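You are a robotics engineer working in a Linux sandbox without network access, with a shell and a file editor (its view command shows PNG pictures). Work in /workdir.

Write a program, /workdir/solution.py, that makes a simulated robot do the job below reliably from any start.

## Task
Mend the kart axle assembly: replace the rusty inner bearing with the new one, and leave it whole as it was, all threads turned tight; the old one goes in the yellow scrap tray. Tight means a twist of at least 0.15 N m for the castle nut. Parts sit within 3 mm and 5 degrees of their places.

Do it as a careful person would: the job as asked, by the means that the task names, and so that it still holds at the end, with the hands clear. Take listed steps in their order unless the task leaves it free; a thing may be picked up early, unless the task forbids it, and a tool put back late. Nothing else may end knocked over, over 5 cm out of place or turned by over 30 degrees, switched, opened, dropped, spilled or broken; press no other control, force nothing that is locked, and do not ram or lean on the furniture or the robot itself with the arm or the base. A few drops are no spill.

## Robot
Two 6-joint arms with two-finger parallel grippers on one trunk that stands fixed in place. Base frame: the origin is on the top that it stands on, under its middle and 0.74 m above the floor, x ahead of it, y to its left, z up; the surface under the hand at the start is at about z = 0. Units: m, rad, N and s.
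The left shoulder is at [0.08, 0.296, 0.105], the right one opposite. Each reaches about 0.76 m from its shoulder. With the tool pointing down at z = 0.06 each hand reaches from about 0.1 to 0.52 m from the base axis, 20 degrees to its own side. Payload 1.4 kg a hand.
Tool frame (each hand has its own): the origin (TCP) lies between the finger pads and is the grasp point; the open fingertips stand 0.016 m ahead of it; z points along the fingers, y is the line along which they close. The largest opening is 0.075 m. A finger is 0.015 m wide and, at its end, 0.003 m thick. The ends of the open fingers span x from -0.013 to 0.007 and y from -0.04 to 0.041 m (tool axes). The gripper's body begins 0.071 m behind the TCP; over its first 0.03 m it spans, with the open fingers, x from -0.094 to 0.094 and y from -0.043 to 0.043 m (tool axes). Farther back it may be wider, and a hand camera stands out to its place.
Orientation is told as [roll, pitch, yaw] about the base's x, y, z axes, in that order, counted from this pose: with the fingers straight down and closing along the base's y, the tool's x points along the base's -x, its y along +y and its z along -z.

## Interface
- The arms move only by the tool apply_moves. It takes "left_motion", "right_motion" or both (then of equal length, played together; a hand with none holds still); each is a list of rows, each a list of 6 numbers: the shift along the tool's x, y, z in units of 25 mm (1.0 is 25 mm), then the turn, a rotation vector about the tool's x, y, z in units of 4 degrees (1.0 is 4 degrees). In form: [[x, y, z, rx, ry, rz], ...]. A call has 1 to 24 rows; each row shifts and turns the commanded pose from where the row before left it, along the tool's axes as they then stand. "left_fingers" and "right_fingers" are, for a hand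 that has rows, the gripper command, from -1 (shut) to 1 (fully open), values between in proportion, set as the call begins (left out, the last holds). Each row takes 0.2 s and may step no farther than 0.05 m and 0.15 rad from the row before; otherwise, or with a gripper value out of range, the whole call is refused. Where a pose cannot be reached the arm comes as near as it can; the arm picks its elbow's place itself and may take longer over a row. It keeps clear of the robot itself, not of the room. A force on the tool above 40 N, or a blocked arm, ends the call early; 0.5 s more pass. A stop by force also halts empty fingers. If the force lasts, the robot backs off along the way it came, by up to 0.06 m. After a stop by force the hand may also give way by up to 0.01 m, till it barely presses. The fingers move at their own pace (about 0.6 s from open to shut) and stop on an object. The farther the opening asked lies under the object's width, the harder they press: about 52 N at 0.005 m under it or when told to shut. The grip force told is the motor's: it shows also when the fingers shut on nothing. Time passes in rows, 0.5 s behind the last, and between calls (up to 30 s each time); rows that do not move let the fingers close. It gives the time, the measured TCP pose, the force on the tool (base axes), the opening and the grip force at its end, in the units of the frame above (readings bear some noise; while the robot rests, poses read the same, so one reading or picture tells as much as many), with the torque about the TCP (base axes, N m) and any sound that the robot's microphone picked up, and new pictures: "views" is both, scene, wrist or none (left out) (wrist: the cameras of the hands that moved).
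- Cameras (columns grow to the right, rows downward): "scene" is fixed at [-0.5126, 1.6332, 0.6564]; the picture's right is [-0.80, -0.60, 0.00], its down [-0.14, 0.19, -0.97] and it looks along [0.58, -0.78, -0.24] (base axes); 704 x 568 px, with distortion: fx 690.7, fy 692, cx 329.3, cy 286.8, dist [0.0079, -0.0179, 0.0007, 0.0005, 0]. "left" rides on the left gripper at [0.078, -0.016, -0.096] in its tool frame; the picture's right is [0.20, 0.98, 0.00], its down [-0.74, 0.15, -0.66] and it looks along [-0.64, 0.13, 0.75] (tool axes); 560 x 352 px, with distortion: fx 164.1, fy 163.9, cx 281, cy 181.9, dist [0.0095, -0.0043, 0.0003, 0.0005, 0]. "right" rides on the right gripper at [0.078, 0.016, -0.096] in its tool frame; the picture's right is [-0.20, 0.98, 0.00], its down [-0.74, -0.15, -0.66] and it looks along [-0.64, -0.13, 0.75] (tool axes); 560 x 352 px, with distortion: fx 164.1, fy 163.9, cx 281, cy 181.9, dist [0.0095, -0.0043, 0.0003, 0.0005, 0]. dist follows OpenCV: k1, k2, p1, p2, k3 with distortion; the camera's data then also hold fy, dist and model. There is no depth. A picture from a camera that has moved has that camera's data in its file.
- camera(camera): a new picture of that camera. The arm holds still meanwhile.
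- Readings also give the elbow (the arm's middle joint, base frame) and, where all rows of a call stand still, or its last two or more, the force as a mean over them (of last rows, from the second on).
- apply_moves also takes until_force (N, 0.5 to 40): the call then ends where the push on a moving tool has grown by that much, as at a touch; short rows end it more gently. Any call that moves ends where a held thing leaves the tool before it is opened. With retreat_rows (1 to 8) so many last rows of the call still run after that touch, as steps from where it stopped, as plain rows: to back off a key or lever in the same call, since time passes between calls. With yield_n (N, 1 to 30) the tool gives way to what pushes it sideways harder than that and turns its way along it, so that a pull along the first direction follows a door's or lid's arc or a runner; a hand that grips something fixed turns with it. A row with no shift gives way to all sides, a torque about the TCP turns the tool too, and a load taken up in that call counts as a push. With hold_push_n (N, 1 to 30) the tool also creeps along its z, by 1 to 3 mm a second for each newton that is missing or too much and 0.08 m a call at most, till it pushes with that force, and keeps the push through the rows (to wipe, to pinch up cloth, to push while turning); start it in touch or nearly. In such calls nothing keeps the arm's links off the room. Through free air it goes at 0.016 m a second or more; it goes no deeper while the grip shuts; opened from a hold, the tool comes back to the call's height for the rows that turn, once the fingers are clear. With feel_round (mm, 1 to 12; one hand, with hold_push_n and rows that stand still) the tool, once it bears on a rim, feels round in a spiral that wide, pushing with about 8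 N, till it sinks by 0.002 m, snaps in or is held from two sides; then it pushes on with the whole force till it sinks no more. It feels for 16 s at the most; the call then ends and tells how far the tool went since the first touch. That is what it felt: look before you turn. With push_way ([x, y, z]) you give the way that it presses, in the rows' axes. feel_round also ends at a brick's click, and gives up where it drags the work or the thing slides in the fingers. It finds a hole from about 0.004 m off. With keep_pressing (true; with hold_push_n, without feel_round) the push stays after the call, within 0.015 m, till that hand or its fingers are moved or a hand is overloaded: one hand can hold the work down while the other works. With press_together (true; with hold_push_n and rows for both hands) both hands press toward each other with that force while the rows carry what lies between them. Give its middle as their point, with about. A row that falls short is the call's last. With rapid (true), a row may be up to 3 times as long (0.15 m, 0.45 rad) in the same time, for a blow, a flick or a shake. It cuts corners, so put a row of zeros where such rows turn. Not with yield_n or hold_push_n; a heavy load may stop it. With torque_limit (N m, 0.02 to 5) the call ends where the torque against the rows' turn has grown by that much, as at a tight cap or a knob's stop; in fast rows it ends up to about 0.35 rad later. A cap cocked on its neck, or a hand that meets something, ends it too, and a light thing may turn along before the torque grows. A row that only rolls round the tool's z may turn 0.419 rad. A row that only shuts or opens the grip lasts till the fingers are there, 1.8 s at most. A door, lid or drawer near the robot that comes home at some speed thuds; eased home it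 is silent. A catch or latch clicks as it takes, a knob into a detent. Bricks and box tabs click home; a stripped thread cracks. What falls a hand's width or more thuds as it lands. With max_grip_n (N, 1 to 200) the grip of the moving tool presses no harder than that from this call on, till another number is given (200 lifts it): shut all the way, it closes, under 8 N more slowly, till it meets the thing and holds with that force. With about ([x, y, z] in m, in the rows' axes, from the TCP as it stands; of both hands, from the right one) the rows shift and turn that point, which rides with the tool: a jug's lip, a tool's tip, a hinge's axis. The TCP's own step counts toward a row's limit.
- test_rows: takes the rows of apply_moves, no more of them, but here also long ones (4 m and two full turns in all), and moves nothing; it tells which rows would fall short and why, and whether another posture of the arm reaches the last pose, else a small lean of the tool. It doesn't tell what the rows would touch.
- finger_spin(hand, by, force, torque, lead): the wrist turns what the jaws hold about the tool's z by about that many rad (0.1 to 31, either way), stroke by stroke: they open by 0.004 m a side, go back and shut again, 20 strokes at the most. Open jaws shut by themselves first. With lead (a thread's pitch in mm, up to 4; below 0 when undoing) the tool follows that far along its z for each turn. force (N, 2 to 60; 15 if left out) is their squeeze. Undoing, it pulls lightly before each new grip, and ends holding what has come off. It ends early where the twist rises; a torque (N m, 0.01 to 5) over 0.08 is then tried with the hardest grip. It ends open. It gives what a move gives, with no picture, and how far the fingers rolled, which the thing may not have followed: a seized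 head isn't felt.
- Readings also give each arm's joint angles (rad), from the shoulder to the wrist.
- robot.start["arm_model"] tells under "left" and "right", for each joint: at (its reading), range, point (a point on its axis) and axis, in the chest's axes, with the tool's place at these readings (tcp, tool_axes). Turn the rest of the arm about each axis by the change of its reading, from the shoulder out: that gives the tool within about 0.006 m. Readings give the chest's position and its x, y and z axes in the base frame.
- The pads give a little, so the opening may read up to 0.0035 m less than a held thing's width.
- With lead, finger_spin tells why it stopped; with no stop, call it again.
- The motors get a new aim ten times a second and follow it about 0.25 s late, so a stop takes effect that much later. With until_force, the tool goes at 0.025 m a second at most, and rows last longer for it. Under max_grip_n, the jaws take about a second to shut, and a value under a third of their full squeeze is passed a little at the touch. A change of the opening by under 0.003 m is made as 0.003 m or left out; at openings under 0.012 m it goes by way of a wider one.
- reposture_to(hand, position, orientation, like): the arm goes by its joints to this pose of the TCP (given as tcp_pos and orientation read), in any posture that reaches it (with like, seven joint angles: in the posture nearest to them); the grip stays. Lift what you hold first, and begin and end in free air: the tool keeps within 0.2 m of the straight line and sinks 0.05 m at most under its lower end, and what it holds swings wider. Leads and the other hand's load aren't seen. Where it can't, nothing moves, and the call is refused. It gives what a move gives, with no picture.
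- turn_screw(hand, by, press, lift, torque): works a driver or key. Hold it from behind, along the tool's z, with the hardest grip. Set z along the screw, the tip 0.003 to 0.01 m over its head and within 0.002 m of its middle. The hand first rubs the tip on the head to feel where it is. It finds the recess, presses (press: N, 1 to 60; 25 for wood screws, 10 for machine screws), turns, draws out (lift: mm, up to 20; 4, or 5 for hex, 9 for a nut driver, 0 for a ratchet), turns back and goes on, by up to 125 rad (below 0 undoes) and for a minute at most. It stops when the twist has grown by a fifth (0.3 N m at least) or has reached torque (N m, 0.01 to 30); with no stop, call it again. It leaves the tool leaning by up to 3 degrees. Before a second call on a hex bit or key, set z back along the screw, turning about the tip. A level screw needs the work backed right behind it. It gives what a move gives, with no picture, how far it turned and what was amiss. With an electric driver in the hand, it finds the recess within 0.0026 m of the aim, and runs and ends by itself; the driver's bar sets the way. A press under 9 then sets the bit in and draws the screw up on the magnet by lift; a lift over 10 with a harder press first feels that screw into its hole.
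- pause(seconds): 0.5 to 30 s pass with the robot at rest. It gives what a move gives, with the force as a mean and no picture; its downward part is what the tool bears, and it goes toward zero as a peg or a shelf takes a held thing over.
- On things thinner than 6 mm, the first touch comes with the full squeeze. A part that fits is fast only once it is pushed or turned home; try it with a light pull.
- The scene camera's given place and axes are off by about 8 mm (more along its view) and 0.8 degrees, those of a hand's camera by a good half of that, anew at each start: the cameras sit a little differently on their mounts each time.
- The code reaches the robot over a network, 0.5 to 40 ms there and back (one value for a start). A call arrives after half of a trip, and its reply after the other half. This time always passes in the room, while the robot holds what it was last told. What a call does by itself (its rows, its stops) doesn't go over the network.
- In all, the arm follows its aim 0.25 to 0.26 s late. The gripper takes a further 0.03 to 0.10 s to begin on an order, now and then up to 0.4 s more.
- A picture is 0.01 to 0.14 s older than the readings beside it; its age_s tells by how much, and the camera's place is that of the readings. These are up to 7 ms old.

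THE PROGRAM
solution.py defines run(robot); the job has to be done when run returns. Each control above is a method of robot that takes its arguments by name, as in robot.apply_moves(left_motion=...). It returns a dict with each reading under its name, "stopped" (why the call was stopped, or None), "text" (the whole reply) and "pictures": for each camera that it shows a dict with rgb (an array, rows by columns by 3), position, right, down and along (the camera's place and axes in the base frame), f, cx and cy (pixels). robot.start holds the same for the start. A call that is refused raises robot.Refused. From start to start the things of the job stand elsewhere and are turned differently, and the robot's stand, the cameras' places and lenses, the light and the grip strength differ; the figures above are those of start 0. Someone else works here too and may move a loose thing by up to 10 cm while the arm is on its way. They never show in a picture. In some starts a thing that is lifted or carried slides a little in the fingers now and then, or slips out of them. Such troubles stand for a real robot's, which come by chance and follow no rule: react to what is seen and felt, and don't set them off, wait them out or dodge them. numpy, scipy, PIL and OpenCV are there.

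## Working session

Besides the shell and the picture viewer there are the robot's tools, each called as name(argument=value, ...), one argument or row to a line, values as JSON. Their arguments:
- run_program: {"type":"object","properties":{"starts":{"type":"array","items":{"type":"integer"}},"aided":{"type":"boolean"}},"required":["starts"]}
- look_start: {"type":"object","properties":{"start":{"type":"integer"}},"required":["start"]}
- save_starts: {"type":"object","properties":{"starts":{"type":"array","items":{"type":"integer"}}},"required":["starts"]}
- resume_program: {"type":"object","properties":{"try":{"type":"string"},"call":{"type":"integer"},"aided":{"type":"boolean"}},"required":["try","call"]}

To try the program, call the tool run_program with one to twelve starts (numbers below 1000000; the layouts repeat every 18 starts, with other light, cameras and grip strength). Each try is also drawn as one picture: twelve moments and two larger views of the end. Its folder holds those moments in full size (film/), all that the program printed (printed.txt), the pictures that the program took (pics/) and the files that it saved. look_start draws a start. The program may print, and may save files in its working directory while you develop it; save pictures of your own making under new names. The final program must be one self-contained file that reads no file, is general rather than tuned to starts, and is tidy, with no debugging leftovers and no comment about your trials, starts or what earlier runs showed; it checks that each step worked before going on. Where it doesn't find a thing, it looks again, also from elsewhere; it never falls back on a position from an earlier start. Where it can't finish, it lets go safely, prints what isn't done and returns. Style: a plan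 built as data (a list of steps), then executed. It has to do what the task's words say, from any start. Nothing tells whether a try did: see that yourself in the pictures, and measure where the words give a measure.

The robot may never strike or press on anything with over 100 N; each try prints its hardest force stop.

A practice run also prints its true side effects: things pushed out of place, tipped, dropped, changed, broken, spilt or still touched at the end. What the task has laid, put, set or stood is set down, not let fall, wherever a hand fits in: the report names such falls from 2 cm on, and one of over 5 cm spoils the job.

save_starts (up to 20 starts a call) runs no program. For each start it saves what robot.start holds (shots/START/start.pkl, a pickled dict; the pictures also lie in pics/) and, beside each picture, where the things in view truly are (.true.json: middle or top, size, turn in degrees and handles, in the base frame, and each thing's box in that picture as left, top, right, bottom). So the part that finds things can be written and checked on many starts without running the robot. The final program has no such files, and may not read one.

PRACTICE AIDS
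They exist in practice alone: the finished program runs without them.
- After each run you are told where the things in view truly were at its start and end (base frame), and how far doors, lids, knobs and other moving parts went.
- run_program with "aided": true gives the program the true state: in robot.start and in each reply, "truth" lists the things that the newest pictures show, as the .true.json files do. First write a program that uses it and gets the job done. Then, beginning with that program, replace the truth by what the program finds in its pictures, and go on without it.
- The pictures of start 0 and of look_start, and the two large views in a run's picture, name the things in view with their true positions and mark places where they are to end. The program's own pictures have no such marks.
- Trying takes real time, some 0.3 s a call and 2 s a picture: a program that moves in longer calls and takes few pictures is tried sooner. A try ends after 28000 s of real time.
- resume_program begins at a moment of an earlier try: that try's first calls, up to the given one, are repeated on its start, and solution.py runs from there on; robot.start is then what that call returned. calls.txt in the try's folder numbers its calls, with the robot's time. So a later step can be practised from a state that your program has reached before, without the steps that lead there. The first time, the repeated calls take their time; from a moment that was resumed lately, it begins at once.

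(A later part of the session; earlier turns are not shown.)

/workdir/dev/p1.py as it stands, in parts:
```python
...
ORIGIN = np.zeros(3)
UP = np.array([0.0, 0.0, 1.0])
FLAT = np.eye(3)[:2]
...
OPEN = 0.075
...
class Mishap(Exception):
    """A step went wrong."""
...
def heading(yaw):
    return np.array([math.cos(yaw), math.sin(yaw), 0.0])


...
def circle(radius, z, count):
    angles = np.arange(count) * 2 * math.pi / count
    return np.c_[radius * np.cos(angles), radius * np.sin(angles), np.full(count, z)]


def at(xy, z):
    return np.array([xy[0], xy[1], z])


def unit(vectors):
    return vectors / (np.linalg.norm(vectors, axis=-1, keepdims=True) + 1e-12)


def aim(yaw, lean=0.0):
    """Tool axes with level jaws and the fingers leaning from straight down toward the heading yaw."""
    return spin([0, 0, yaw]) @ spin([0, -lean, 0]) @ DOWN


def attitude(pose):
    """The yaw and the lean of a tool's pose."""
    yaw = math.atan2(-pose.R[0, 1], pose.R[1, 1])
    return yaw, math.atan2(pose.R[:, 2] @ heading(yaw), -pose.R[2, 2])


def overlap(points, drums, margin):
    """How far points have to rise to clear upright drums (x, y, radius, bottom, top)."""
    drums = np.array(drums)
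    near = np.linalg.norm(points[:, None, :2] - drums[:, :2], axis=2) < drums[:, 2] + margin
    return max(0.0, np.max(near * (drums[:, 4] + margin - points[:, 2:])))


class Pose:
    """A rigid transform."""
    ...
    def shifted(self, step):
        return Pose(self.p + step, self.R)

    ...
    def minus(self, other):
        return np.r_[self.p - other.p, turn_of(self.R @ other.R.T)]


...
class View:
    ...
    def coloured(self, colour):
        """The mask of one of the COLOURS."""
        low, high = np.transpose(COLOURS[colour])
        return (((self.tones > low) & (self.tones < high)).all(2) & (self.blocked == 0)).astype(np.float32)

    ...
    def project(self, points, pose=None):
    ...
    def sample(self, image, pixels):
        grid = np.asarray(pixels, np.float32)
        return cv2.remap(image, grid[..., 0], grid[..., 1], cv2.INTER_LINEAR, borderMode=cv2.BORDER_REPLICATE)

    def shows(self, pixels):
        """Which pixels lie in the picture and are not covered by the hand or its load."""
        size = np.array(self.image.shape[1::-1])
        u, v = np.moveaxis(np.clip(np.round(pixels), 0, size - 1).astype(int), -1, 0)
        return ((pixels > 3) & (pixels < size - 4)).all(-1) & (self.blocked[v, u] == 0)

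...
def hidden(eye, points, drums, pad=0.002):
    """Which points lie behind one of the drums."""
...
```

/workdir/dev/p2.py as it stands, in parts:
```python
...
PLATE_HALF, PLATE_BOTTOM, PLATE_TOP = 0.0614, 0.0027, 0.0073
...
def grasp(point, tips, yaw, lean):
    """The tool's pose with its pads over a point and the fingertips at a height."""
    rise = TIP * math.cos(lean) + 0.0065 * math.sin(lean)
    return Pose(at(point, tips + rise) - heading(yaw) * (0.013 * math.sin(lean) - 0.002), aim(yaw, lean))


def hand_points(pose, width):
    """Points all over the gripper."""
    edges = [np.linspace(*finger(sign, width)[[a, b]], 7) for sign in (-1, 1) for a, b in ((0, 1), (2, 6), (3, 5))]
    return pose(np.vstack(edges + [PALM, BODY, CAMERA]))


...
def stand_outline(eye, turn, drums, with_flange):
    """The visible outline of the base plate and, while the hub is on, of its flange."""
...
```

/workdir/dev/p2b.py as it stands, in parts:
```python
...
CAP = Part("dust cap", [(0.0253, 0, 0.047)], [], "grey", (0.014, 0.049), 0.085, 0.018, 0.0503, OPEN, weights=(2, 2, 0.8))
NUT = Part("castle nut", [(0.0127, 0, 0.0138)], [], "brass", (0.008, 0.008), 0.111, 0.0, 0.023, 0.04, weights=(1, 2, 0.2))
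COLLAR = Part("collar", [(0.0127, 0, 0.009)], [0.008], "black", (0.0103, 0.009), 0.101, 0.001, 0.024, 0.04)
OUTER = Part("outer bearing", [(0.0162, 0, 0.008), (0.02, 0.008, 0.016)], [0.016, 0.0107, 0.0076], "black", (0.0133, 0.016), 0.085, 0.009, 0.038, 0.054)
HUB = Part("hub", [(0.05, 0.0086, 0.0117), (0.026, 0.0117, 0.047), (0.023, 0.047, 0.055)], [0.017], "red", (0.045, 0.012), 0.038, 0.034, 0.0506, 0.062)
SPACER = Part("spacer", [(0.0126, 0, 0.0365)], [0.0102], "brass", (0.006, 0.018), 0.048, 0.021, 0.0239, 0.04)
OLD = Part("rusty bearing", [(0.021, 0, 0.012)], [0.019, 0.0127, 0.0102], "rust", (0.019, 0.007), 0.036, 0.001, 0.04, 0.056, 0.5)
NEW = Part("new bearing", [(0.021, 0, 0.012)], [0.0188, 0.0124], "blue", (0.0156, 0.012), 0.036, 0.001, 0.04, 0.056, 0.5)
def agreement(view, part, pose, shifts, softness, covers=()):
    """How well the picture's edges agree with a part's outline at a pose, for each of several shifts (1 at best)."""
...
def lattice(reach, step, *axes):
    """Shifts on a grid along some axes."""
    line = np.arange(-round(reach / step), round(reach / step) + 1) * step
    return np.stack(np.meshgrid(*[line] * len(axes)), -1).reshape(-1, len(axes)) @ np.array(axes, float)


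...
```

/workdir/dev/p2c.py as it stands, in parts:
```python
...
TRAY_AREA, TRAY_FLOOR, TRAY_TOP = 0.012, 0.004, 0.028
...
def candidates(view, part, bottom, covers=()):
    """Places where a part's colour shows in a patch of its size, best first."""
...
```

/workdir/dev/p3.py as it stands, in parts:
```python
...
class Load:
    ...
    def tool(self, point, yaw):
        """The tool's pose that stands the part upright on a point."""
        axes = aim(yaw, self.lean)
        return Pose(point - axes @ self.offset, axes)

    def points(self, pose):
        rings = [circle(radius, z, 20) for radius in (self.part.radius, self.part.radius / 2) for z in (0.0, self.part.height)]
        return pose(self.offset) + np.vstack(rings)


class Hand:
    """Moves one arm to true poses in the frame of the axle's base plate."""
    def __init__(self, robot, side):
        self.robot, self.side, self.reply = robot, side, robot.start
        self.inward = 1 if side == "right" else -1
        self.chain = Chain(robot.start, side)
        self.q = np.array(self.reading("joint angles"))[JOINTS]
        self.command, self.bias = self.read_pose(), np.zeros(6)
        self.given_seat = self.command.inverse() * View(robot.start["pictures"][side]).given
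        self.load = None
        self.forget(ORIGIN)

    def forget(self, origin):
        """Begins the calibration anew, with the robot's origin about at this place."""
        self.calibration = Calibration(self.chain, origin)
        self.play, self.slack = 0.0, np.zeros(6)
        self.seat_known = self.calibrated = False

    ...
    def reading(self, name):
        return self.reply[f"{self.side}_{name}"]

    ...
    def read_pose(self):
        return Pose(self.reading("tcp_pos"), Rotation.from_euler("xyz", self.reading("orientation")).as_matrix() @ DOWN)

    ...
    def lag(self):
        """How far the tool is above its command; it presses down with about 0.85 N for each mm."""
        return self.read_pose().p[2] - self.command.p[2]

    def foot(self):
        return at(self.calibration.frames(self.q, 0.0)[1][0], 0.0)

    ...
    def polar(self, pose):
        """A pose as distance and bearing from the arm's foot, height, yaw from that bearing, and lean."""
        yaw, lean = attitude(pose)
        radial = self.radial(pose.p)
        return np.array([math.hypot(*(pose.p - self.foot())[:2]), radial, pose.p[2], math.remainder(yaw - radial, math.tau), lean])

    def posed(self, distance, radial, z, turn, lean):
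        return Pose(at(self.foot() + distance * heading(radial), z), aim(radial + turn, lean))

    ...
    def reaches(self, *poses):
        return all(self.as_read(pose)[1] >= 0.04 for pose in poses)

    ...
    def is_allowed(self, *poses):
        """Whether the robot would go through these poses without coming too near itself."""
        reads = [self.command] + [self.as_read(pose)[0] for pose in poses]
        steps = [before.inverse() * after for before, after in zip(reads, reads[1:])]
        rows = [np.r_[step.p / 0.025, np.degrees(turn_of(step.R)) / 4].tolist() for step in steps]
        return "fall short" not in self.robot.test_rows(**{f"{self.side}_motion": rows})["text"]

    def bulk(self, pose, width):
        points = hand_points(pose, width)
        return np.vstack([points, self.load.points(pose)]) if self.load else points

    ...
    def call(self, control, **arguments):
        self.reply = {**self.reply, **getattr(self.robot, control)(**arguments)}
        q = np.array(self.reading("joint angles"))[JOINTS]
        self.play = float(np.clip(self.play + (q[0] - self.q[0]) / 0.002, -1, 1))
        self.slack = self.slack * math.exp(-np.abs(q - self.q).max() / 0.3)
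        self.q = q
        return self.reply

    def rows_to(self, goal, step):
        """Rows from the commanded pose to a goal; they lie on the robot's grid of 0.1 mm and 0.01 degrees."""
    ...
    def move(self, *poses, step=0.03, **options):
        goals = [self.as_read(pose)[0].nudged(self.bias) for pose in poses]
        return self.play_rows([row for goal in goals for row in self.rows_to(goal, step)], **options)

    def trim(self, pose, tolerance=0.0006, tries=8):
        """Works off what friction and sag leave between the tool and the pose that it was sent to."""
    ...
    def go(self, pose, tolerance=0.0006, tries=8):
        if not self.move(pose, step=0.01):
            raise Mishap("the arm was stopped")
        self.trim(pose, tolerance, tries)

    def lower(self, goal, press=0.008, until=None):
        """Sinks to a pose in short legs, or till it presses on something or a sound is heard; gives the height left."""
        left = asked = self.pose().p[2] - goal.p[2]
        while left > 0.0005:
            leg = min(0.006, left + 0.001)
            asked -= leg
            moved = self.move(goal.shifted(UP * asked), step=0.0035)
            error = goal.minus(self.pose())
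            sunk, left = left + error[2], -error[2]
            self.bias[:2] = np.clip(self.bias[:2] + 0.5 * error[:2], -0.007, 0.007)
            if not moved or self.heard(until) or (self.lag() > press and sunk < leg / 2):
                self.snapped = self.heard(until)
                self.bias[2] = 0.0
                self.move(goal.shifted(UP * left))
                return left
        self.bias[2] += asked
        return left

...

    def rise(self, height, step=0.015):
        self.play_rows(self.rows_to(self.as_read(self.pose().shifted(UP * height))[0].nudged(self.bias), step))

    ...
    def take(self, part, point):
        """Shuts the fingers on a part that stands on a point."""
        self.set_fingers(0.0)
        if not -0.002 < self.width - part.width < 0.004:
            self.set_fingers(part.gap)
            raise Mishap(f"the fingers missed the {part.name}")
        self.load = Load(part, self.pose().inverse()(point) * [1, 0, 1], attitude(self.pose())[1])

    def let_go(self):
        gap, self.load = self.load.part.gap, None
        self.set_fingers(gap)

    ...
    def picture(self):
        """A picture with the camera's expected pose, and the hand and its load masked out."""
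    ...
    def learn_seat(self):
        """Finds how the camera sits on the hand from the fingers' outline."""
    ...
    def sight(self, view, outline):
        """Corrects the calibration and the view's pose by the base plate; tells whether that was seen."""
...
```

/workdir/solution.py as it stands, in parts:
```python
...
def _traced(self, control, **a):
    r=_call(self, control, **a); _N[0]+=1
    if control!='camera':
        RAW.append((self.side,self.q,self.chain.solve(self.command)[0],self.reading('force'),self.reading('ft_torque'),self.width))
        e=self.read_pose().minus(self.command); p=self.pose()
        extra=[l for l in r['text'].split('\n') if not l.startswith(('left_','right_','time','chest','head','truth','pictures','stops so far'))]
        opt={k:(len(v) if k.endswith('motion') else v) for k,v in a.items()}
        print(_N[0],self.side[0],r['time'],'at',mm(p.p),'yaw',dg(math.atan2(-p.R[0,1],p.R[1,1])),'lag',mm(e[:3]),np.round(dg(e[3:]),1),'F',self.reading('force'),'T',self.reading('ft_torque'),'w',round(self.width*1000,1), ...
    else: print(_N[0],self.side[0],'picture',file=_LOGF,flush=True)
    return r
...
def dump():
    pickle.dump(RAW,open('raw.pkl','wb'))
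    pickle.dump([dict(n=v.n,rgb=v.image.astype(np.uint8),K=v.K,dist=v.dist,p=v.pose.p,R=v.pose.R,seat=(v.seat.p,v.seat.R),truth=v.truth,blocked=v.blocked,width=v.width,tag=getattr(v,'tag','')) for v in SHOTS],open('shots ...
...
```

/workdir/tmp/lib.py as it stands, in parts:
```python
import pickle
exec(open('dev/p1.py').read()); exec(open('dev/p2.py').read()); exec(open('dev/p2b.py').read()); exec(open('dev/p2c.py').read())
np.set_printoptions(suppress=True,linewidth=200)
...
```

```bash
cd /workdir; python3 - <<'E'
s=open('dev/p3.py').read()
a=s.index("    def lower(self"); b=s.index("    def rise(self")
s=s[:a]+'''    def lower(self, goal, press=0.008):
        """Sinks to a pose in short legs, or till it presses on something or snaps home; gives the height that is left."""
        left = asked = self.pose().p[2] - goal.p[2]
        self.snapped = False
        while left > 0.0005:
            leg = min(0.006, left + 0.001)
            asked -= leg
            moved = self.move(goal.shifted(UP * asked), step=0.0035)
            error = goal.minus(self.pose())
            sunk, left = left + error[2], -error[2]
            self.bias[:2] = np.clip(self.bias[:2] + 0.5 * error[:2], -0.007, 0.007)
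            if not moved or self.snapped or (self.lag() > press and sunk < leg / 2):
                self.bias[2] = 0.0
                self.move(goal.shifted(UP * left))
                return left
        self.bias[2] += asked
        return left

'''+s[b:]
s=s.replace('''        self.q = q
        return self.reply
''','''        self.q = q
        self.snapped |= any(line.startswith("heard") and "snap" in line for line in self.reply["text"].splitlines())
        return self.reply
''')
s=s.replace("        self.load = None\n        self.forget(ORIGIN)","        self.load, self.snapped = None, False\n        self.forget(ORIGIN)")
open('dev/p3.py','w').write(s)
s=open('dev/p2b.py').read()
s=s.replace('"rust", (0.019, 0.007), 0.036, 0.001,','"rust", (0.019, 0.007), 0.036, 0.0025,')
s=s.replace("0.111, 0.0, 0.023, 0.04,","0.111, 0.002, 0.023, 0.04,")
open('dev/p2b.py','w').write(s)
E
cat > dev/p4.py <<'E'


# ---------------------------------------------------------------- what is where

AXLE_TIP = 0.125
AXLE = [(0, 0, 0.021, 0, 0.036), (0, 0, 0.01, 0.036, AXLE_TIP)]
PLATE = (0, 0, 0.087, 0, PLATE_TOP)
THREAD, PITCH, SIXTH = 0.009, 0.0015, math.pi / 3


class Bench:
    """What is known of the things on the table."""

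    def __init__(self):
        self.turn = 0.0         # of the base plate
        self.mounted = [OLD, SPACER, HUB, OUTER, COLLAR, NUT, CAP]
        self.lying = {}         # where the other parts were last known to be
        self.laid = set()       # those that have not stirred since they were set down
        self.undone = 0.0       # how far the nut is up its thread
        self.flats = 0.0        # a yaw at which the jaws meet the nut's flats
        self.tray, self.tray_share = None, 0.0
        self.cells = lattice(0.3, 0.01, *FLAT)
        self.bare = np.zeros(len(self.cells))

    def seat(self, part):
        return UP * (part.seat + (self.undone if part is NUT else 0.0))

    def top(self):
        return max([AXLE_TIP] + [self.seat(part)[2] + part.height for part in self.mounted])

    def drums(self, *ignored):
        """The axle, the parts and the tray as upright drums."""
        places = {**{part: self.seat(part) for part in self.mounted}, **self.lying}
        drums = AXLE + [drum for part, place in places.items() if part not in ignored for drum in part.drums(place)]
        if self.tray is not None and "tray" not in ignored:
            drums += [(*(0.55 * self.tray.mean(0) + 0.45 * corner)[:2], 0.04, 0, TRAY_TOP) for corner in self.tray]
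        return drums

    def outline(self, eye):
        return stand_outline(eye, self.turn, self.drums(), HUB in self.mounted)

    def put(self, part, point):
        """Notes that a part lies on the table at a point or, without one, that it is on the axle."""
        self.remove(part)
        if point is None:
            self.mounted.append(part)
        else:
            self.lying[part] = at(point, 0.0)

    def remove(self, part):
        self.mounted = [other for other in self.mounted if other is not part]
        self.lying.pop(part, None)
        self.laid.discard(part)

    def note_part(self, view, part):
        """Looks for a part in a picture; tells whether it was found."""
        hint = self.lying.get(part)
        found = find_part(view, part, self.drums(part) + [PLATE], hint)
        if found is not None and not (part in self.laid and np.linalg.norm(found - hint) < 0.0035):
            self.put(part, found)
        return found is not None

    def note_tray(self, view):
        share, corners = find_tray(view, self.drums("tray"))
        if max(0.3, min(self.tray_share, 0.9)) < share < 1.6:
            self.tray, self.tray_share = corners, share
            return share > 0.9
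        return False

    def note_bare(self, view):
        """Counts for each cell of the table how often it showed wood and how often something unknown."""
        pixels = view.project(self.cells)
        seen = view.shows(pixels) & ~hidden(view.pose.p, self.cells, self.drums() + [PLATE], 0.008)
        self.bare += seen * (2 * view.sample(view.coloured("wood"), pixels[None])[0] - 1)

    def is_bare(self, point, radius):
        distance = np.linalg.norm(self.cells - point, axis=1)
        return (self.bare[distance < radius + 0.005] > 0).mean() > 0.9 and (self.bare[distance < 0.065] < 0).mean() < 0.06


# ---------------------------------------------------------------- the job

# Places from which the base plate is measured: ahead of the axle, inward of it, height, yaw and lean.
VIEWPOINTS = [(-0.06, 0, 0.19, 0, 0.25), (0.01, 0, 0.19, 0, 0.3), (-0.02, 0.08, 0.17, -0.6, 0.15), (-0.02, -0.08, 0.17, 0.7, 0.15),
              (-0.09, -0.09, 0.06, 0, 0.3), (-0.09, 0, 0.12, 0, 0), (0, 0, 0.17, 0, 0.35)]
# Places from which the table is searched, and the place of an idle hand: distance from the foot, inward bearing, height, lean.
LOOKOUTS = [(0.21, 0.8, 0.22, 0.15), (0.21, 0.45, 0.22, 0.1), (0.21, 1.15, 0.22, 0.1), (0.32, 0.45, 0.19, 0.3), (0.33, 0.95, 0.19, 0.3)]
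REST = (0.2, 0.0, 0.33, 0.9)
# Offsets, ahead and to the side, with which a part is offered to the axle.
OFFERS = 0.0025 * np.array([(0, 0), (-1, 0), (1, 0), (0, 1), (0, -1), (-2, 0), (2, 0), (-1, 1), (-1, -1), (1, 1), (1, -1)])


class Job:
    """The steps of the repair. Each can be begun again after a mishap."""

    def __init__(self, robot):
        self.hands = [Hand(robot, "right"), Hand(robot, "left")]    # the one nearer the axle first
        self.hand = None
        self.bench = Bench()
        self.reserved = np.zeros((0, 3))    # room that parked parts have to leave free
        self.spurned = []                   # poses that were tried in vain

    # Getting about

    def robot_drums(self):
        right, left = (hand.foot() for hand in self.hands)
        mast = (right + left) / 2 - [0.06, 0, 0]
        return [(*right[:2], 0.065, 0, 0.16), (*left[:2], 0.065, 0, 0.16), (*mast[:2], 0.06, 0, 0.09), (*mast[:2], 0.025, 0, 1.0)]

    def travel(self, goal, opening=None):
        """Swings the hand about its foot to a pose, high enough to clear all that is known; tells whether it got there."""
        hand, drums = self.hand, self.bench.drums() + [PLATE]
        start, end = hand.polar(hand.pose()), hand.polar(goal)
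        way = np.linspace(start, end, 2 + int(np.linalg.norm((end - start) * [1, 0.33, 1, 0.16, 0.16]) / 0.02))
        width = max(hand.width, opening or 0.0)
        heights = [stop[2] + overlap(hand.bulk(hand.posed(*stop), width), drums, 0.015) for stop in way]
        highs = maximum_filter1d(heights, 3)
        way[:, 2] = np.minimum(np.maximum.accumulate(highs), np.maximum.accumulate(highs[::-1])[::-1])
        poses = [hand.posed(*stop) for stop in way] + [Pose(at(goal.p, heights[-1]), goal.R)]
        hand.bias = np.r_[UP * np.clip(-hand.lag(), 0.0, 0.012), 0, 0, 0]
        return hand.move(*map(hand.stretched, poses), opening=opening)

    def stand_at(self, place):
        distance, inward, z, lean = place
        return self.travel(self.hand.posed(distance, inward * self.hand.inward, z, 0.0, lean), OPEN)

    def rest(self):
        self.stand_at(LOOKOUTS[0])
        self.stand_at(REST)
        self.hand = None

    def wake(self, hand):
        """Makes this the working hand."""
        if self.hand is not hand:
            if self.hand:
                self.rest()
            self.hand = hand
            self.stand_at(LOOKOUTS[0])

    def use(self, hand):
        self.wake(hand)
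        if not hand.calibrated:
            self.calibrate()

    def has_room(self, hand, pose, part, *ignored):
        """Whether a hand, opened for a part, can come down to a pose."""
        drums = self.bench.drums(part, *ignored) + [PLATE] + self.robot_drums()
        above = pose.shifted(UP * 0.06)
        return (not overlap(hand_points(pose, part.gap), drums, 0.006) and hand.reaches(pose, above)
                and not any(np.abs(pose.minus(tried) * [1, 1, 1, 0.1, 0.1, 0.1]).max() < 0.008 for tried in self.spurned))

    # Looking

    def calibrate(self):
        """Measures the working hand against the base plate from several sides."""
        hand, views = self.hand, []
        for ahead, inward, z, turn, lean in VIEWPOINTS:
            yaw = hand.radial(ORIGIN)
            point = ahead * heading(yaw) + inward * hand.inward * heading(yaw + math.pi / 2) + z * UP
            place = hand.polar(Pose(point, aim(yaw + turn * hand.inward, lean)))
            pose = hand.posed(max(place[0], 0.21), *place[1:])
            if overlap(hand_points(pose, OPEN), self.robot_drums(), 0.005):
                continue
            self.travel(pose, OPEN)
            if not hand.seat_known:
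                hand.learn_seat()
            view = hand.picture()
            if hand.sight(view, self.bench.outline) or (not views and self.find_turn(view)):
                views.append(view)
        if len(views) < 4 or not hand.seat_known:
            hand.forget(hand.calibration.origin.p)
            raise Mishap("the base plate was not seen well enough")
        hand.calibrated = True
        return views

    def find_turn(self, view):
        """Tries the base plate at other angles, unless a hand has measured it already."""
        if not any(hand.calibrated for hand in self.hands):
            for self.bench.turn in np.radians([15, -15, 30, -30, 45, 0]):
                if self.hand.sight(view, self.bench.outline):
                    return True
        return False

    def views_of_table(self, hint=None):
        """Pictures from above a place, then from ever more places, by either hand."""
        for hand in sorted(self.hands, key=lambda hand: hand is not self.hand):
            self.use(hand)
            if hint is not None:
                distance, radial = hand.polar(Pose(hint))[:2]
                for aside in (0.0, 0.25, -0.25):
                    inward = np.clip(radial * hand.inward + aside, 0.3, 1.3)
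                    self.stand_at((np.clip(distance - 0.02, 0.21, 0.42), inward, 0.16, 0.15))
                    yield hand.picture()
            for place in LOOKOUTS:
                self.stand_at(place)
                yield hand.picture()

    def locate(self, part):
        """Searches the table for a part; one that is not there is taken to be on the axle."""
        hint = self.bench.lying.get(part)
        if not any(self.bench.note_part(view, part) for view in self.views_of_table(hint)):
            if hint is not None and np.linalg.norm(hint) < 0.06:
                self.bench.put(part, None)
            raise Mishap(f"the {part.name} was not found")

    def locate_tray(self):
        hint = None if self.bench.tray is None else self.bench.tray.mean(0)
        self.bench.tray, self.bench.tray_share = None, 0.0
        if not any(self.bench.note_tray(view) for view in self.views_of_table(hint)):
            raise Mishap("the scrap tray was not found")

    # Choosing how to hold and where to put

    def nut_swing(self, hand, lean):
        """The two yaws between which a hand can work the nut, if there are any."""
        radial = hand.radial(ORIGIN)
        for span in (2 * SIXTH, SIXTH):
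            for low in sorted(self.bench.flats + SIXTH * np.arange(-4, 4), key=lambda low: abs(low + span / 2 - radial))[:2]:
                poses = [grasp(ORIGIN, z, yaw, lean) for z in (NUT.seat, AXLE_TIP + 0.02) for yaw in (low, low + span / 2, low + span)]
                if hand.reaches(*poses) and not any(overlap(hand_points(pose, NUT.gap), self.robot_drums(), 0.01) for pose in poses):
                    return low, low + span
        return None

    def leans(self, hand, part):
        """The leans with which a hand can take a part off the axle and put it on."""
        for lean in part.lean + np.arange(0, 0.65 - part.lean, 0.1):
            poses = [grasp(ORIGIN, z + part.hold, hand.radial(ORIGIN), lean) for z in (part.seat, AXLE_TIP + 0.03)]
            if self.nut_swing(hand, lean) if part is NUT else hand.reaches(*poses):
                yield lean

    def grips(self, part, point, *ignored):
        """The hands, yaws and leans that serve both the axle and a point of the table, best first."""
        for hand in self.hands:
            leans = list(self.leans(hand, part))
            for turn in (0, 0.35, -0.35, 0.7, -0.7, 1.05, -1.05, 1.4, -1.4):
                for lean in leans:
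                    yaw = hand.radial(point) + turn
                    pose = grasp(point, point[2] + part.hold, yaw, lean)
                    if self.has_room(hand, pose, part, *ignored) and (hand is not self.hand or hand.is_allowed(pose.shifted(UP * 0.2), pose)):
                        yield hand, yaw, lean

    def choose_grip(self, part, point, *ignored):
        for grip in self.grips(part, point, *ignored):
            return grip
        self.spurned.clear()
        raise Mishap(f"no hand has room for the {part.name}")

    def tray_spot(self):
        return at(self.bench.tray.mean(0), TRAY_FLOOR)

    def free_spot(self):
        """The nearest place to the axle where the hand can set its load down."""
        hand, load, bench = self.hand, self.hand.load, self.bench
        drums = bench.drums() + [PLATE]
        spots = [spot for spot in lattice(0.26, 0.02, *FLAT) if spot[0] < 0.125 and 0.22 < np.linalg.norm(spot - hand.foot()) < 0.45]
        for spot in sorted(spots, key=np.linalg.norm):
            pose = load.tool(spot, hand.radial(spot))
            if (bench.is_bare(spot, load.part.radius) and not overlap(load.points(pose), drums, 0.022)
                    and not overlap(hand_points(pose, load.part.gap), drums, 0.012)
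                    and not overlap(self.reserved, load.part.drums(spot), 0.015) and self.has_room(hand, pose, load.part)):
                return spot
        raise Mishap(f"there is no free place for the {load.part.name}")

    # Taking and setting down

    def pick_up(self, part):
        """Takes a part from the table, after a close look at it."""
        bench = self.bench
        for _ in range(5):
            point = bench.lying[part]
            hand, yaw, lean = self.choose_grip(part, point)
            if hand is not self.hand or not hand.calibrated:
                self.use(hand)
                continue
            self.travel(grasp(point, part.height + 0.04, yaw, lean), part.gap)
            if not bench.note_part(hand.picture(), part):
                self.locate(part)
            elif np.linalg.norm(bench.lying[part] - point) < 0.006:
                return self.close_on(part, bench.lying[part], yaw, lean)
        raise Mishap(f"the {part.name} could not be approached")

    def close_on(self, part, point, yaw, lean):
        """Grips a part on the table; for a flat one the fingertips feel for the table first."""
        hand, flat = self.hand, part.hold < 0.003
        pose = grasp(point, 0.0 if flat else part.hold, yaw, lean)
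        self.spurned.append(pose)
        hand.go(grasp(point, part.height + 0.005, yaw, lean), 0.001)
        depth = 0.007 * flat
        left = hand.lower(pose.shifted(-UP * depth)) - depth
        if left > 0.0045:
            raise Mishap(f"the fingers met something beside the {part.name}")
        table = left * flat
        hand.trim(pose.shifted(UP * left), tries=4)
        hand.take(part, at(point, table))
        self.spurned.pop()
        self.bench.remove(part)
        hand.rise(0.025, 0.01)

    def set_down(self, point, yaw):
        """Stands the load on the table or in the tray and lets go; gives where it stands."""
        hand, load = self.hand, self.hand.load
        self.spurned.append(load.tool(point, yaw))
        hand.go(load.tool(point + UP * 0.018, yaw), 0.002, 3)
        left = hand.lower(load.tool(point - UP * 0.01, yaw)) - 0.01
        if left > 0.01:
            hand.rise(0.03)
            raise Mishap(f"the {load.part.name} met something on the way down")
        self.spurned.pop()
        place = hand.pose()(load.offset)
        hand.let_go()
        hand.rise(load.part.height - load.part.hold + 0.04)
        return place

    def park(self):
        """Sets the load down on a free place and looks whether it stands there."""
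        hand, part, spot = self.hand, self.hand.load.part, self.free_spot()
        self.travel(hand.load.tool(spot + UP * 0.03, hand.radial(spot)))
        self.bench.put(part, self.set_down(spot, hand.radial(spot)))
        self.bench.laid.add(part)
        if not self.bench.note_part(hand.picture(), part):
            self.locate(part)

    def hover_over_axle(self, part, yaw, lean):
        self.travel(grasp(ORIGIN, self.bench.top() + 0.02, yaw, lean), part.gap)
        self.hand.sight(self.hand.picture(), self.bench.outline)

    def take_off(self, part, hand=None, lean=None):
        """Takes the topmost part off the axle."""
        if hand is None:
            hand = next((hand for hand in self.hands if any(self.leans(hand, part))), self.hands[0])
        self.use(hand)
        lean = lean or next(self.leans(hand, part), part.lean)
        if part is NUT:
            yaw = self.unscrew(lean)
        else:
            yaw = hand.radial(ORIGIN)
            self.hover_over_axle(part, yaw, lean)
            hand.go(grasp(ORIGIN, part.seat + part.height + 0.006, yaw, lean), 0.0015, 3)
            self.grip_on_axle(part, grasp(ORIGIN, part.seat + part.hold, yaw, lean))
        self.bench.remove(part)
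        clear = hand.load.tool(UP * (self.bench.top() + 0.022), yaw)
        hand.bias[2] = 0.0
        hand.move(clear, step=0.007)
        if clear.p[2] - hand.pose().p[2] > 0.02:
            hand.move(hand.pose())
            hand.let_go()
            self.bench.put(part, None)
            raise Mishap(f"the {part.name} does not come off")

    def grip_on_axle(self, part, pose):
        hand = self.hand
        left = hand.lower(pose)
        if left > 0.004:
            raise Mishap(f"the fingers met something above the {part.name}")
        hand.trim(pose.shifted(UP * max(left, 0.0)), 0.0007, 4)
        try:
            hand.take(part, self.bench.seat(part))
        except Mishap:
            self.bench.put(part, ORIGIN)
            raise

    def offer(self, seat, yaw, slack=0.004):
        """Lowers the load onto the axle, a little to another side each time that it is stopped short; yields when it is down."""
        hand, load = self.hand, self.hand.load
        height = self.bench.top() + 0.006
        self.travel(load.tool(UP * (height + 0.012), yaw))
        for ahead, aside in OFFERS:
            offset = ahead * heading(yaw) + aside * heading(yaw + math.pi / 2)
            hand.go(load.tool(offset + UP * height, yaw))
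            left = hand.lower(load.tool(offset + UP * (seat - 0.006), yaw)) - 0.006
            if left < slack:
                yield offset
            height = seat + left + 0.006
            hand.rise(0.008)
        hand.move(load.tool(UP * (self.bench.top() + 0.022), yaw), step=0.007)
        raise Mishap(f"the {load.part.name} does not go on")

    # The castle nut

    def nut_pose(self, yaw, lean, pull=0.0):
        return grasp(ORIGIN, NUT.seat + max(NUT.hold, self.bench.undone - 0.001) + pull, yaw, lean)

    def stroke(self, start, end, lean, pull=0.0, step=0.14, **options):
        """Turns the hand about the axle."""
        yaws = np.linspace(start, end, 1 + math.ceil(abs(end - start) / step))[1:]
        return self.hand.move(*(self.nut_pose(yaw, lean, pull) for yaw in yaws), **options)

    def grip_nut(self, lean, end):
        """Turns the open jaws to one end of their swing and grips the nut by its flats; gives the swing."""
        hand, widths = self.hand, []
        swing = self.nut_swing(hand, lean) or (self.bench.flats, self.bench.flats + SIXTH)
        inward = (swing[1 - end] - swing[end]) / abs(swing[1] - swing[0])
        for yaw in swing[end] + inward * SIXTH * np.arange(3) / 3:
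            self.close_on_nut(yaw, lean)
            if not widths and hand.width < NUT.width + 0.0008:
                return swing
            widths.append(hand.width * np.exp(6j * yaw))
            hand.let_go()
        self.bench.flats = np.angle(-sum(widths)) / 6
        swing = self.nut_swing(hand, lean) or (self.bench.flats, self.bench.flats + SIXTH)
        self.close_on_nut(swing[end], lean)
        return swing

    def close_on_nut(self, yaw, lean):
        hand = self.hand
        self.stroke(attitude(hand.pose())[0], yaw, lean)
        hand.trim(self.nut_pose(yaw, lean), 0.001, 2)
        hand.take(NUT, self.bench.seat(NUT))

    def nut_is_loose(self, yaw, lean):
        """Pulls lightly at the nut."""
        hand = self.hand
        before = hand.pose().p[2]
        hand.move(self.nut_pose(yaw, lean, 0.011), step=0.005)
        if hand.pose().p[2] - before > 0.0035:
            return True
        hand.move(self.nut_pose(yaw, lean), step=0.01)
        return False

    def unscrew(self, lean):
        """Turns the nut till it comes off; gives the yaw at which the hand holds it."""
        hand, bench = self.hand, self.bench
        swing = self.nut_swing(hand, lean)
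        if swing is None:
            raise Mishap("no hand can turn the castle nut")
        self.hover_over_axle(NUT, swing[0], lean)
        hand.go(self.nut_pose(swing[0], lean), 0.001, 3)
        turned = 0.0
        while turned < 9 * math.tau:
            low, high = self.grip_nut(lean, 0)
            self.stroke(low, high + 0.01, lean, 0.002)
            turned += high - low
            bench.undone = min(THREAD, bench.undone + PITCH * (high - low) / math.tau)
            if bench.undone > THREAD - 0.0011 and self.nut_is_loose(high, lean):
                bench.undone = THREAD
                return high
            hand.let_go()
        raise Mishap("the castle nut does not come off")

    def screw_on(self):
        """Sets the nut on its thread and turns it till it is tight."""
        hand, bench, lean = self.hand, self.bench, self.hand.load.lean
        low, high = self.nut_swing(hand, lean) or (bench.flats, bench.flats + SIXTH)
        next(self.offer(NUT.seat + THREAD, high, 0.003))
        bench.undone, travel = THREAD, 0.0
        bench.put(NUT, None)
        while travel < THREAD + 2.5 * PITCH:
            ran = self.stroke(high, low, lean, -0.002, 0.05 if bench.undone < 0.0016 else 0.14, torque_limit=0.3)
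            yaw = attitude(hand.pose())[0]
            travel += PITCH * (high - yaw) / math.tau
            bench.undone = max(0.0, THREAD - travel)
            tight = not ran and self.tighten(yaw, lean)
            hand.move(self.nut_pose(attitude(hand.pose())[0], lean))
            hand.let_go()
            if tight and bench.undone < 0.002:
                bench.undone = 0.0
                return
            if tight:
                raise Mishap("the castle nut jams before it is down")
            low, high = self.grip_nut(lean, 1)
        raise Mishap("the castle nut does not get tight")

    def tighten(self, yaw, lean):
        """Twists on by degrees; tells whether the nut holds against a firm twist."""
        for twist in np.radians(np.arange(1, 9)):
            self.hand.move(self.nut_pose(yaw - twist, lean))
            if self.hand.reading("ft_torque")[2] > 0.5:
                return True
        return False

    # The steps

    def draw_back(self):
        """Takes both hands toward the trunk, away from what stands beside them."""
        for self.hand in self.hands:
            pose = self.hand.pose()
            self.hand.move(pose.shifted(-0.07 * unit(at(pose.p, 0.0))))
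            self.hand.move(self.hand.posed(0.26, 0.5 * self.hand.inward, 0.19, 0.0, 0.15))
        self.hand = None

    def find_assembly(self):
        """Finds the hub, gives it to the nearer hand and measures that hand against it."""
        self.bench = Bench()
        for hand in self.hands:
            hand.forget(ORIGIN)
        for place in LOOKOUTS[:3]:
            sightings = []
            for self.hand in self.hands:
                self.stand_at(place)
                sightings += [(self.hand, point) for point in candidates(self.hand.picture(), HUB, HUB.seat)[:1]]
            if sightings:
                break
        else:
            raise Mishap("the hub was not found")
        main, hub = min(sightings, key=lambda seen: np.linalg.norm(seen[1] - seen[0].foot()))
        self.hands.sort(key=lambda hand: hand is not main)
        for hand in self.hands:
            hand.forget(-hub)
        self.hand = self.hands[1]
        self.rest()
        self.wake(main)
        views = self.calibrate()
        self.hands[1].forget(at(main.foot() - main.chain.points[0], 0.0))
        self.bench.flats = self.bench.turn
        for view in views:
            self.bench.note_tray(view)
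        any(self.bench.note_part(view, NEW) for view in views)
        for view in views:
            self.bench.note_bare(view)

    def find_supplies(self):
        """Finds the new bearing and the tray, and keeps the hands' room at both free of parked parts."""
        bench = self.bench
        if NEW not in bench.lying:
            self.locate(NEW)
        if bench.tray is None:
            self.locate_tray()
        self.use(self.hands[0])
        for part, point, ignored in ((NEW, bench.lying[NEW], ()), (OLD, self.tray_spot(), ("tray",))):
            _, yaw, lean = self.choose_grip(part, point, *bench.mounted, *ignored)
            self.reserved = np.vstack([self.reserved, hand_points(grasp(point, point[2], yaw, lean), part.gap)])

    def set_aside(self, part):
        if part in self.bench.lying:
            self.locate(part)
            return
        if not (self.hand and self.hand.load):
            self.take_off(part)
        self.park()

    def scrap(self, part):
        bench = self.bench
        if self.hand.load:
            self.park()
        if part in bench.mounted:
            hand, _, lean = self.choose_grip(part, self.tray_spot(), "tray")
            self.take_off(part, hand, lean)
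        else:
            self.pick_up(part)
        hand, load = self.hand, self.hand.load
        for back in (0.05, 0.09, 0.02):
            spot = self.tray_spot()
            yaw = hand.radial(spot)
            self.travel(load.tool(spot - back * heading(yaw) + UP * 0.08, yaw))
            if bench.note_tray(hand.picture()):
                break
        else:
            self.park()
            self.locate_tray()
            raise Mishap("the scrap tray was not where it had been")
        spot = self.tray_spot()
        self.travel(load.tool(spot + UP * 0.045, hand.radial(spot)))
        place = self.set_down(spot, hand.radial(spot))
        view = hand.picture()
        if view.sample(view.coloured(part.colour), view.project(at(place, TRAY_FLOOR) + circle(*part.patch, 16))[None]).mean() < 0.3:
            bench.put(part, place)
            raise Mishap(f"the {part.name} is not seen in the tray")

    def fetch(self, part):
        """Gets a part into the hand for mounting, with a fresh grip."""
        if self.hand.load:
            self.park()
        if part in self.bench.mounted:
            self.take_off(part)
        else:
            self.pick_up(part)

    def withdraw(self):
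        self.hand.rise(self.bench.top() + 0.04 - self.hand.pose().p[2])

    def mount(self, part):
        self.fetch(part)
        next(self.offer(part.seat, self.hand.radial(ORIGIN)))
        self.hand.let_go()
        self.bench.put(part, None)
        self.withdraw()

    def screw(self, part):
        self.fetch(part)
        self.screw_on()
        self.withdraw()

    def press(self, part):
        self.fetch(part)
        hand, yaw = self.hand, self.hand.radial(ORIGIN)
        for offset in self.offer(part.seat, yaw):
            if not hand.snapped:
                hand.lower(hand.load.tool(offset + UP * (part.seat - 0.006), yaw), 0.032)
            if hand.snapped:
                break
        hand.let_go()
        self.bench.put(part, None)
        self.withdraw()

    def recover(self):
        """Notes where a part that slipped has gone, and lifts the hand clear."""
        hand = self.hand
        if hand is None:
            return
        if hand.load and hand.width < hand.load.part.width / 2:
            point = hand.pose()(hand.load.offset)
            self.bench.put(hand.load.part, None if math.hypot(*point[:2]) < 0.006 and point[2] < AXLE_TIP else point)
            hand.let_go()
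        if math.hypot(*hand.pose().p[:2]) < 0.03:
            self.withdraw()
        else:
            hand.rise(0.04)

    def stand_down(self):
        """Sets down what is still held and takes the hand away."""
        if self.hand and self.hand.load:
            self.park()
        if self.hand:
            self.rest()


PLAN = [
    ("draw the hands back", Job.draw_back),
    ("find the axle assembly", Job.find_assembly),
    ("find the new bearing and the scrap tray", Job.find_supplies),
    ("pull off the dust cap", Job.set_aside, CAP),
    ("unscrew the castle nut", Job.set_aside, NUT),
    ("lift off the collar", Job.set_aside, COLLAR),
    ("lift out the outer bearing", Job.set_aside, OUTER),
    ("lift off the hub", Job.set_aside, HUB),
    ("lift off the spacer", Job.set_aside, SPACER),
    ("put the rusty bearing in the scrap tray", Job.scrap, OLD),
    ("fit the new bearing", Job.mount, NEW),
    ("fit the spacer", Job.mount, SPACER),
    ("fit the hub", Job.mount, HUB),
    ("fit the outer bearing", Job.mount, OUTER),
    ("fit the collar", Job.mount, COLLAR),
    ("screw the castle nut tight", Job.screw, NUT),
    ("press on the dust cap", Job.press, CAP),
    ("take the hands clear", Job.stand_down),
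]


def attempt(job, robot, action, *arguments):
    """Does a step, again after a mishap; gives None or what went wrong last."""
    problem = None
    for _ in range(5):
        try:
            if problem:
                job.recover()
            action(job, *arguments)
            return None
        except (Mishap, robot.Refused) as error:
            problem = error
    return problem


def run(robot):
    job = Job(robot)
    for index, (_, action, *arguments) in enumerate(PLAN):
        problem = attempt(job, robot, action, *arguments)
        if problem:
            attempt(job, robot, lambda job: (job.recover(), job.stand_down()))
            print(f"Stopped: {problem}. Not done: " + "; ".join(step[0] for step in PLAN[index:]))
            return
E
cat > dev/dbg.py <<'E'


import pickle, time as _time, functools, traceback
np.set_printoptions(suppress=True, linewidth=200)
def mm(v): return np.round(np.asarray(v)*1000,1)
def dg(v): return np.round(np.degrees(v),1)
_LOGF=open('trace.txt','w'); _N=[0]; SHOTS=[]; _STACK=[]; _T=[0.0]; _JOB=[None]
def note(*a): print('#',*a,file=_LOGF,flush=True)
def _show(a):
    if isinstance(a,Part): return a.name
    if isinstance(a,Hand): return a.side
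    if isinstance(a,Pose): return f'P{mm(a.p)}{dg(attitude(a))}'
    if isinstance(a,np.ndarray): return str(mm(a)) if a.size<=3 else f'arr{mm(a.mean(0))}'
    if isinstance(a,(float,np.floating)): return str(round(float(a),4))
    if isinstance(a,tuple): return '('+','.join(map(_show,a))+')'
    if isinstance(a,list): return f'list{len(a)}'
    if isinstance(a,View): return f'view{getattr(a,"n","")}'
    if callable(a): return ''
    return str(a)
_call=Hand.call
def _traced(self, control, **a):
    r=_call(self, control, **a); _N[0]+=1; _T[0]=r.get('time',0)
    if control!='camera':
        e=self.read_pose().minus(self.command); p=self.pose()
        extra=[l for l in r['text'].split('\n') if not l.startswith(('left_','right_','time','chest','head','truth','pictures','stops so far')) and 'joints allow' not in l]
        print(_N[0],self.side[0],r['time'],'at',mm(p.p),dg(attitude(p)),'lag',mm(e[:3]),dg(e[3:]),'F',self.reading('force'),'Tz',self.reading('ft_torque')[2],'w',round(self.width*1000,1),'rows',len(a.get(self.side+'_motion',[])),' | '.join(extra)[:300],file=_LOGF,flush=True)
    else: print(_N[0],self.side[0],'picture',file=_LOGF,flush=True)
    return r
Hand.call=_traced
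_picture=Hand.picture
def _kept(self):
    v=_picture(self); v.truth=self.reply.get('truth'); v.n=_N[0]
    b=_JOB[0].bench if _JOB[0] else None
    v.rec=dict(n=v.n,side=self.side,rgb=v.image.astype(np.uint8),K=v.K,dist=v.dist,p=v.pose.p,R=v.pose.R,truth=v.truth,blocked=np.packbits(v.blocked),width=self.width,tag='/'.join(_STACK),drums=b and b.drums(),lying=b and {k.name:x for k,x in b.lying.items()})
    SHOTS.append(v.rec); return v
Hand.picture=_kept
_place=Hand.place
def _placed(self,view):
    _place(self,view)
    if hasattr(view,'rec'): view.rec.update(p=view.pose.p,R=view.pose.R)
Hand.place=_placed
def _wrap(owner,name,stack=False):
    f=owner[name] if isinstance(owner,dict) else getattr(owner,name)
    @functools.wraps(f)
    def g(*a,**k):
        args=' '.join(_show(x) for x in (a if isinstance(owner,dict) else a[1:]))
        if stack: _STACK.append(f'{name} {args}'[:32].strip()); note('>'*len(_STACK),name,args)
        try: r=f(*a,**k)
        except Exception as e:
            note('!!',name,args,repr(e)); raise
        finally:
            if stack: _STACK.pop()
        if not stack or r is not None: note('  =',name,args,'->',_show(r))
        return r
    if isinstance(owner,dict): owner[name]=g
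    else: setattr(owner,name,g)
for _n in 'calibrate locate locate_tray pick_up close_on set_down park take_off unscrew screw_on recover rest'.split(): _wrap(Job,_n,True)
for _n in 'choose_grip free_spot tighten nut_is_loose'.split(): _wrap(Job,_n)
for _n in 'lower is_allowed'.split(): _wrap(Hand,_n)
_fs=fit_stand
def fit_stand(view,*a):
    r=_fs(view,*a); note('  stand share',round(r[0],2)); return r
_fse=fit_seat
def fit_seat(*a):
    r=_fse(*a); note('  seat share',round(r[0],2)); return r
_fp=find_part
def find_part(view,part,covers,hint=None):
    r=_fp(view,part,covers,hint)
    note('  find',part.name,'view',view.n,'hint',_show(hint),'->',_show(r),'' if r is None else round(float(agreement(view,part,Pose(r),np.zeros((1,3)),0.04,covers)[0]),2)); return r
_ft=find_tray
def find_tray(view,covers):
    r=_ft(view,covers); note('  tray view',view.n,round(r[0],2),_show(r[1])); return r
_attempt=attempt
def attempt(job,robot,action,*arguments):
    _JOB[0]=job; name=' '.join([action.__name__]+[_show(a) for a in arguments]); note('=====',name)
    if STOP_AT and name.startswith(STOP_AT): raise KeyboardInterrupt
    def logged(job,*a):
        try: action(job,*a)
        except Exception as e:
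            print(f'[{_T[0]:.0f}s #{_N[0]}] {name}: {e!r}'); note('!!!!',name,repr(e)); raise
    return _attempt(job,robot,logged,*arguments)
_run=run
def run(robot):
    try: _run(robot)
    except KeyboardInterrupt: pass
    except Exception: print(traceback.format_exc()[-1200:])
    finally:
        print(f'end {_T[0]:.0f}s calls {_N[0]} cpu {_time.process_time():.0f}',[ (h.side[0],h.calibrated) for h in _JOB[0].hands])
        pickle.dump(dict(shots=SHOTS,bare=_JOB[0].bench.bare),open('shots.pkl','wb'))
E
cat > dev/build.sh <<'E'
#!/bin/bash
# build.sh [final | STOP_AT]
cd /workdir
cat dev/p1.py dev/p2.py dev/p2b.py dev/p2c.py dev/p3.py dev/p4.py > dev/clean.py
if [ "$1" = final ]; then cp dev/clean.py solution.py; else (cat dev/clean.py; echo; echo "STOP_AT='$1'"; cat dev/dbg.py) > solution.py; fi
python3 -m py_compile solution.py && wc -l dev/clean.py
E
chmod +x dev/build.sh; dev/build.sh; python3 -m pyflakes dev/clean.py 2>&1 | head
```

```text
1517 dev/clean.py
python3.13: No module named pyflakes
```

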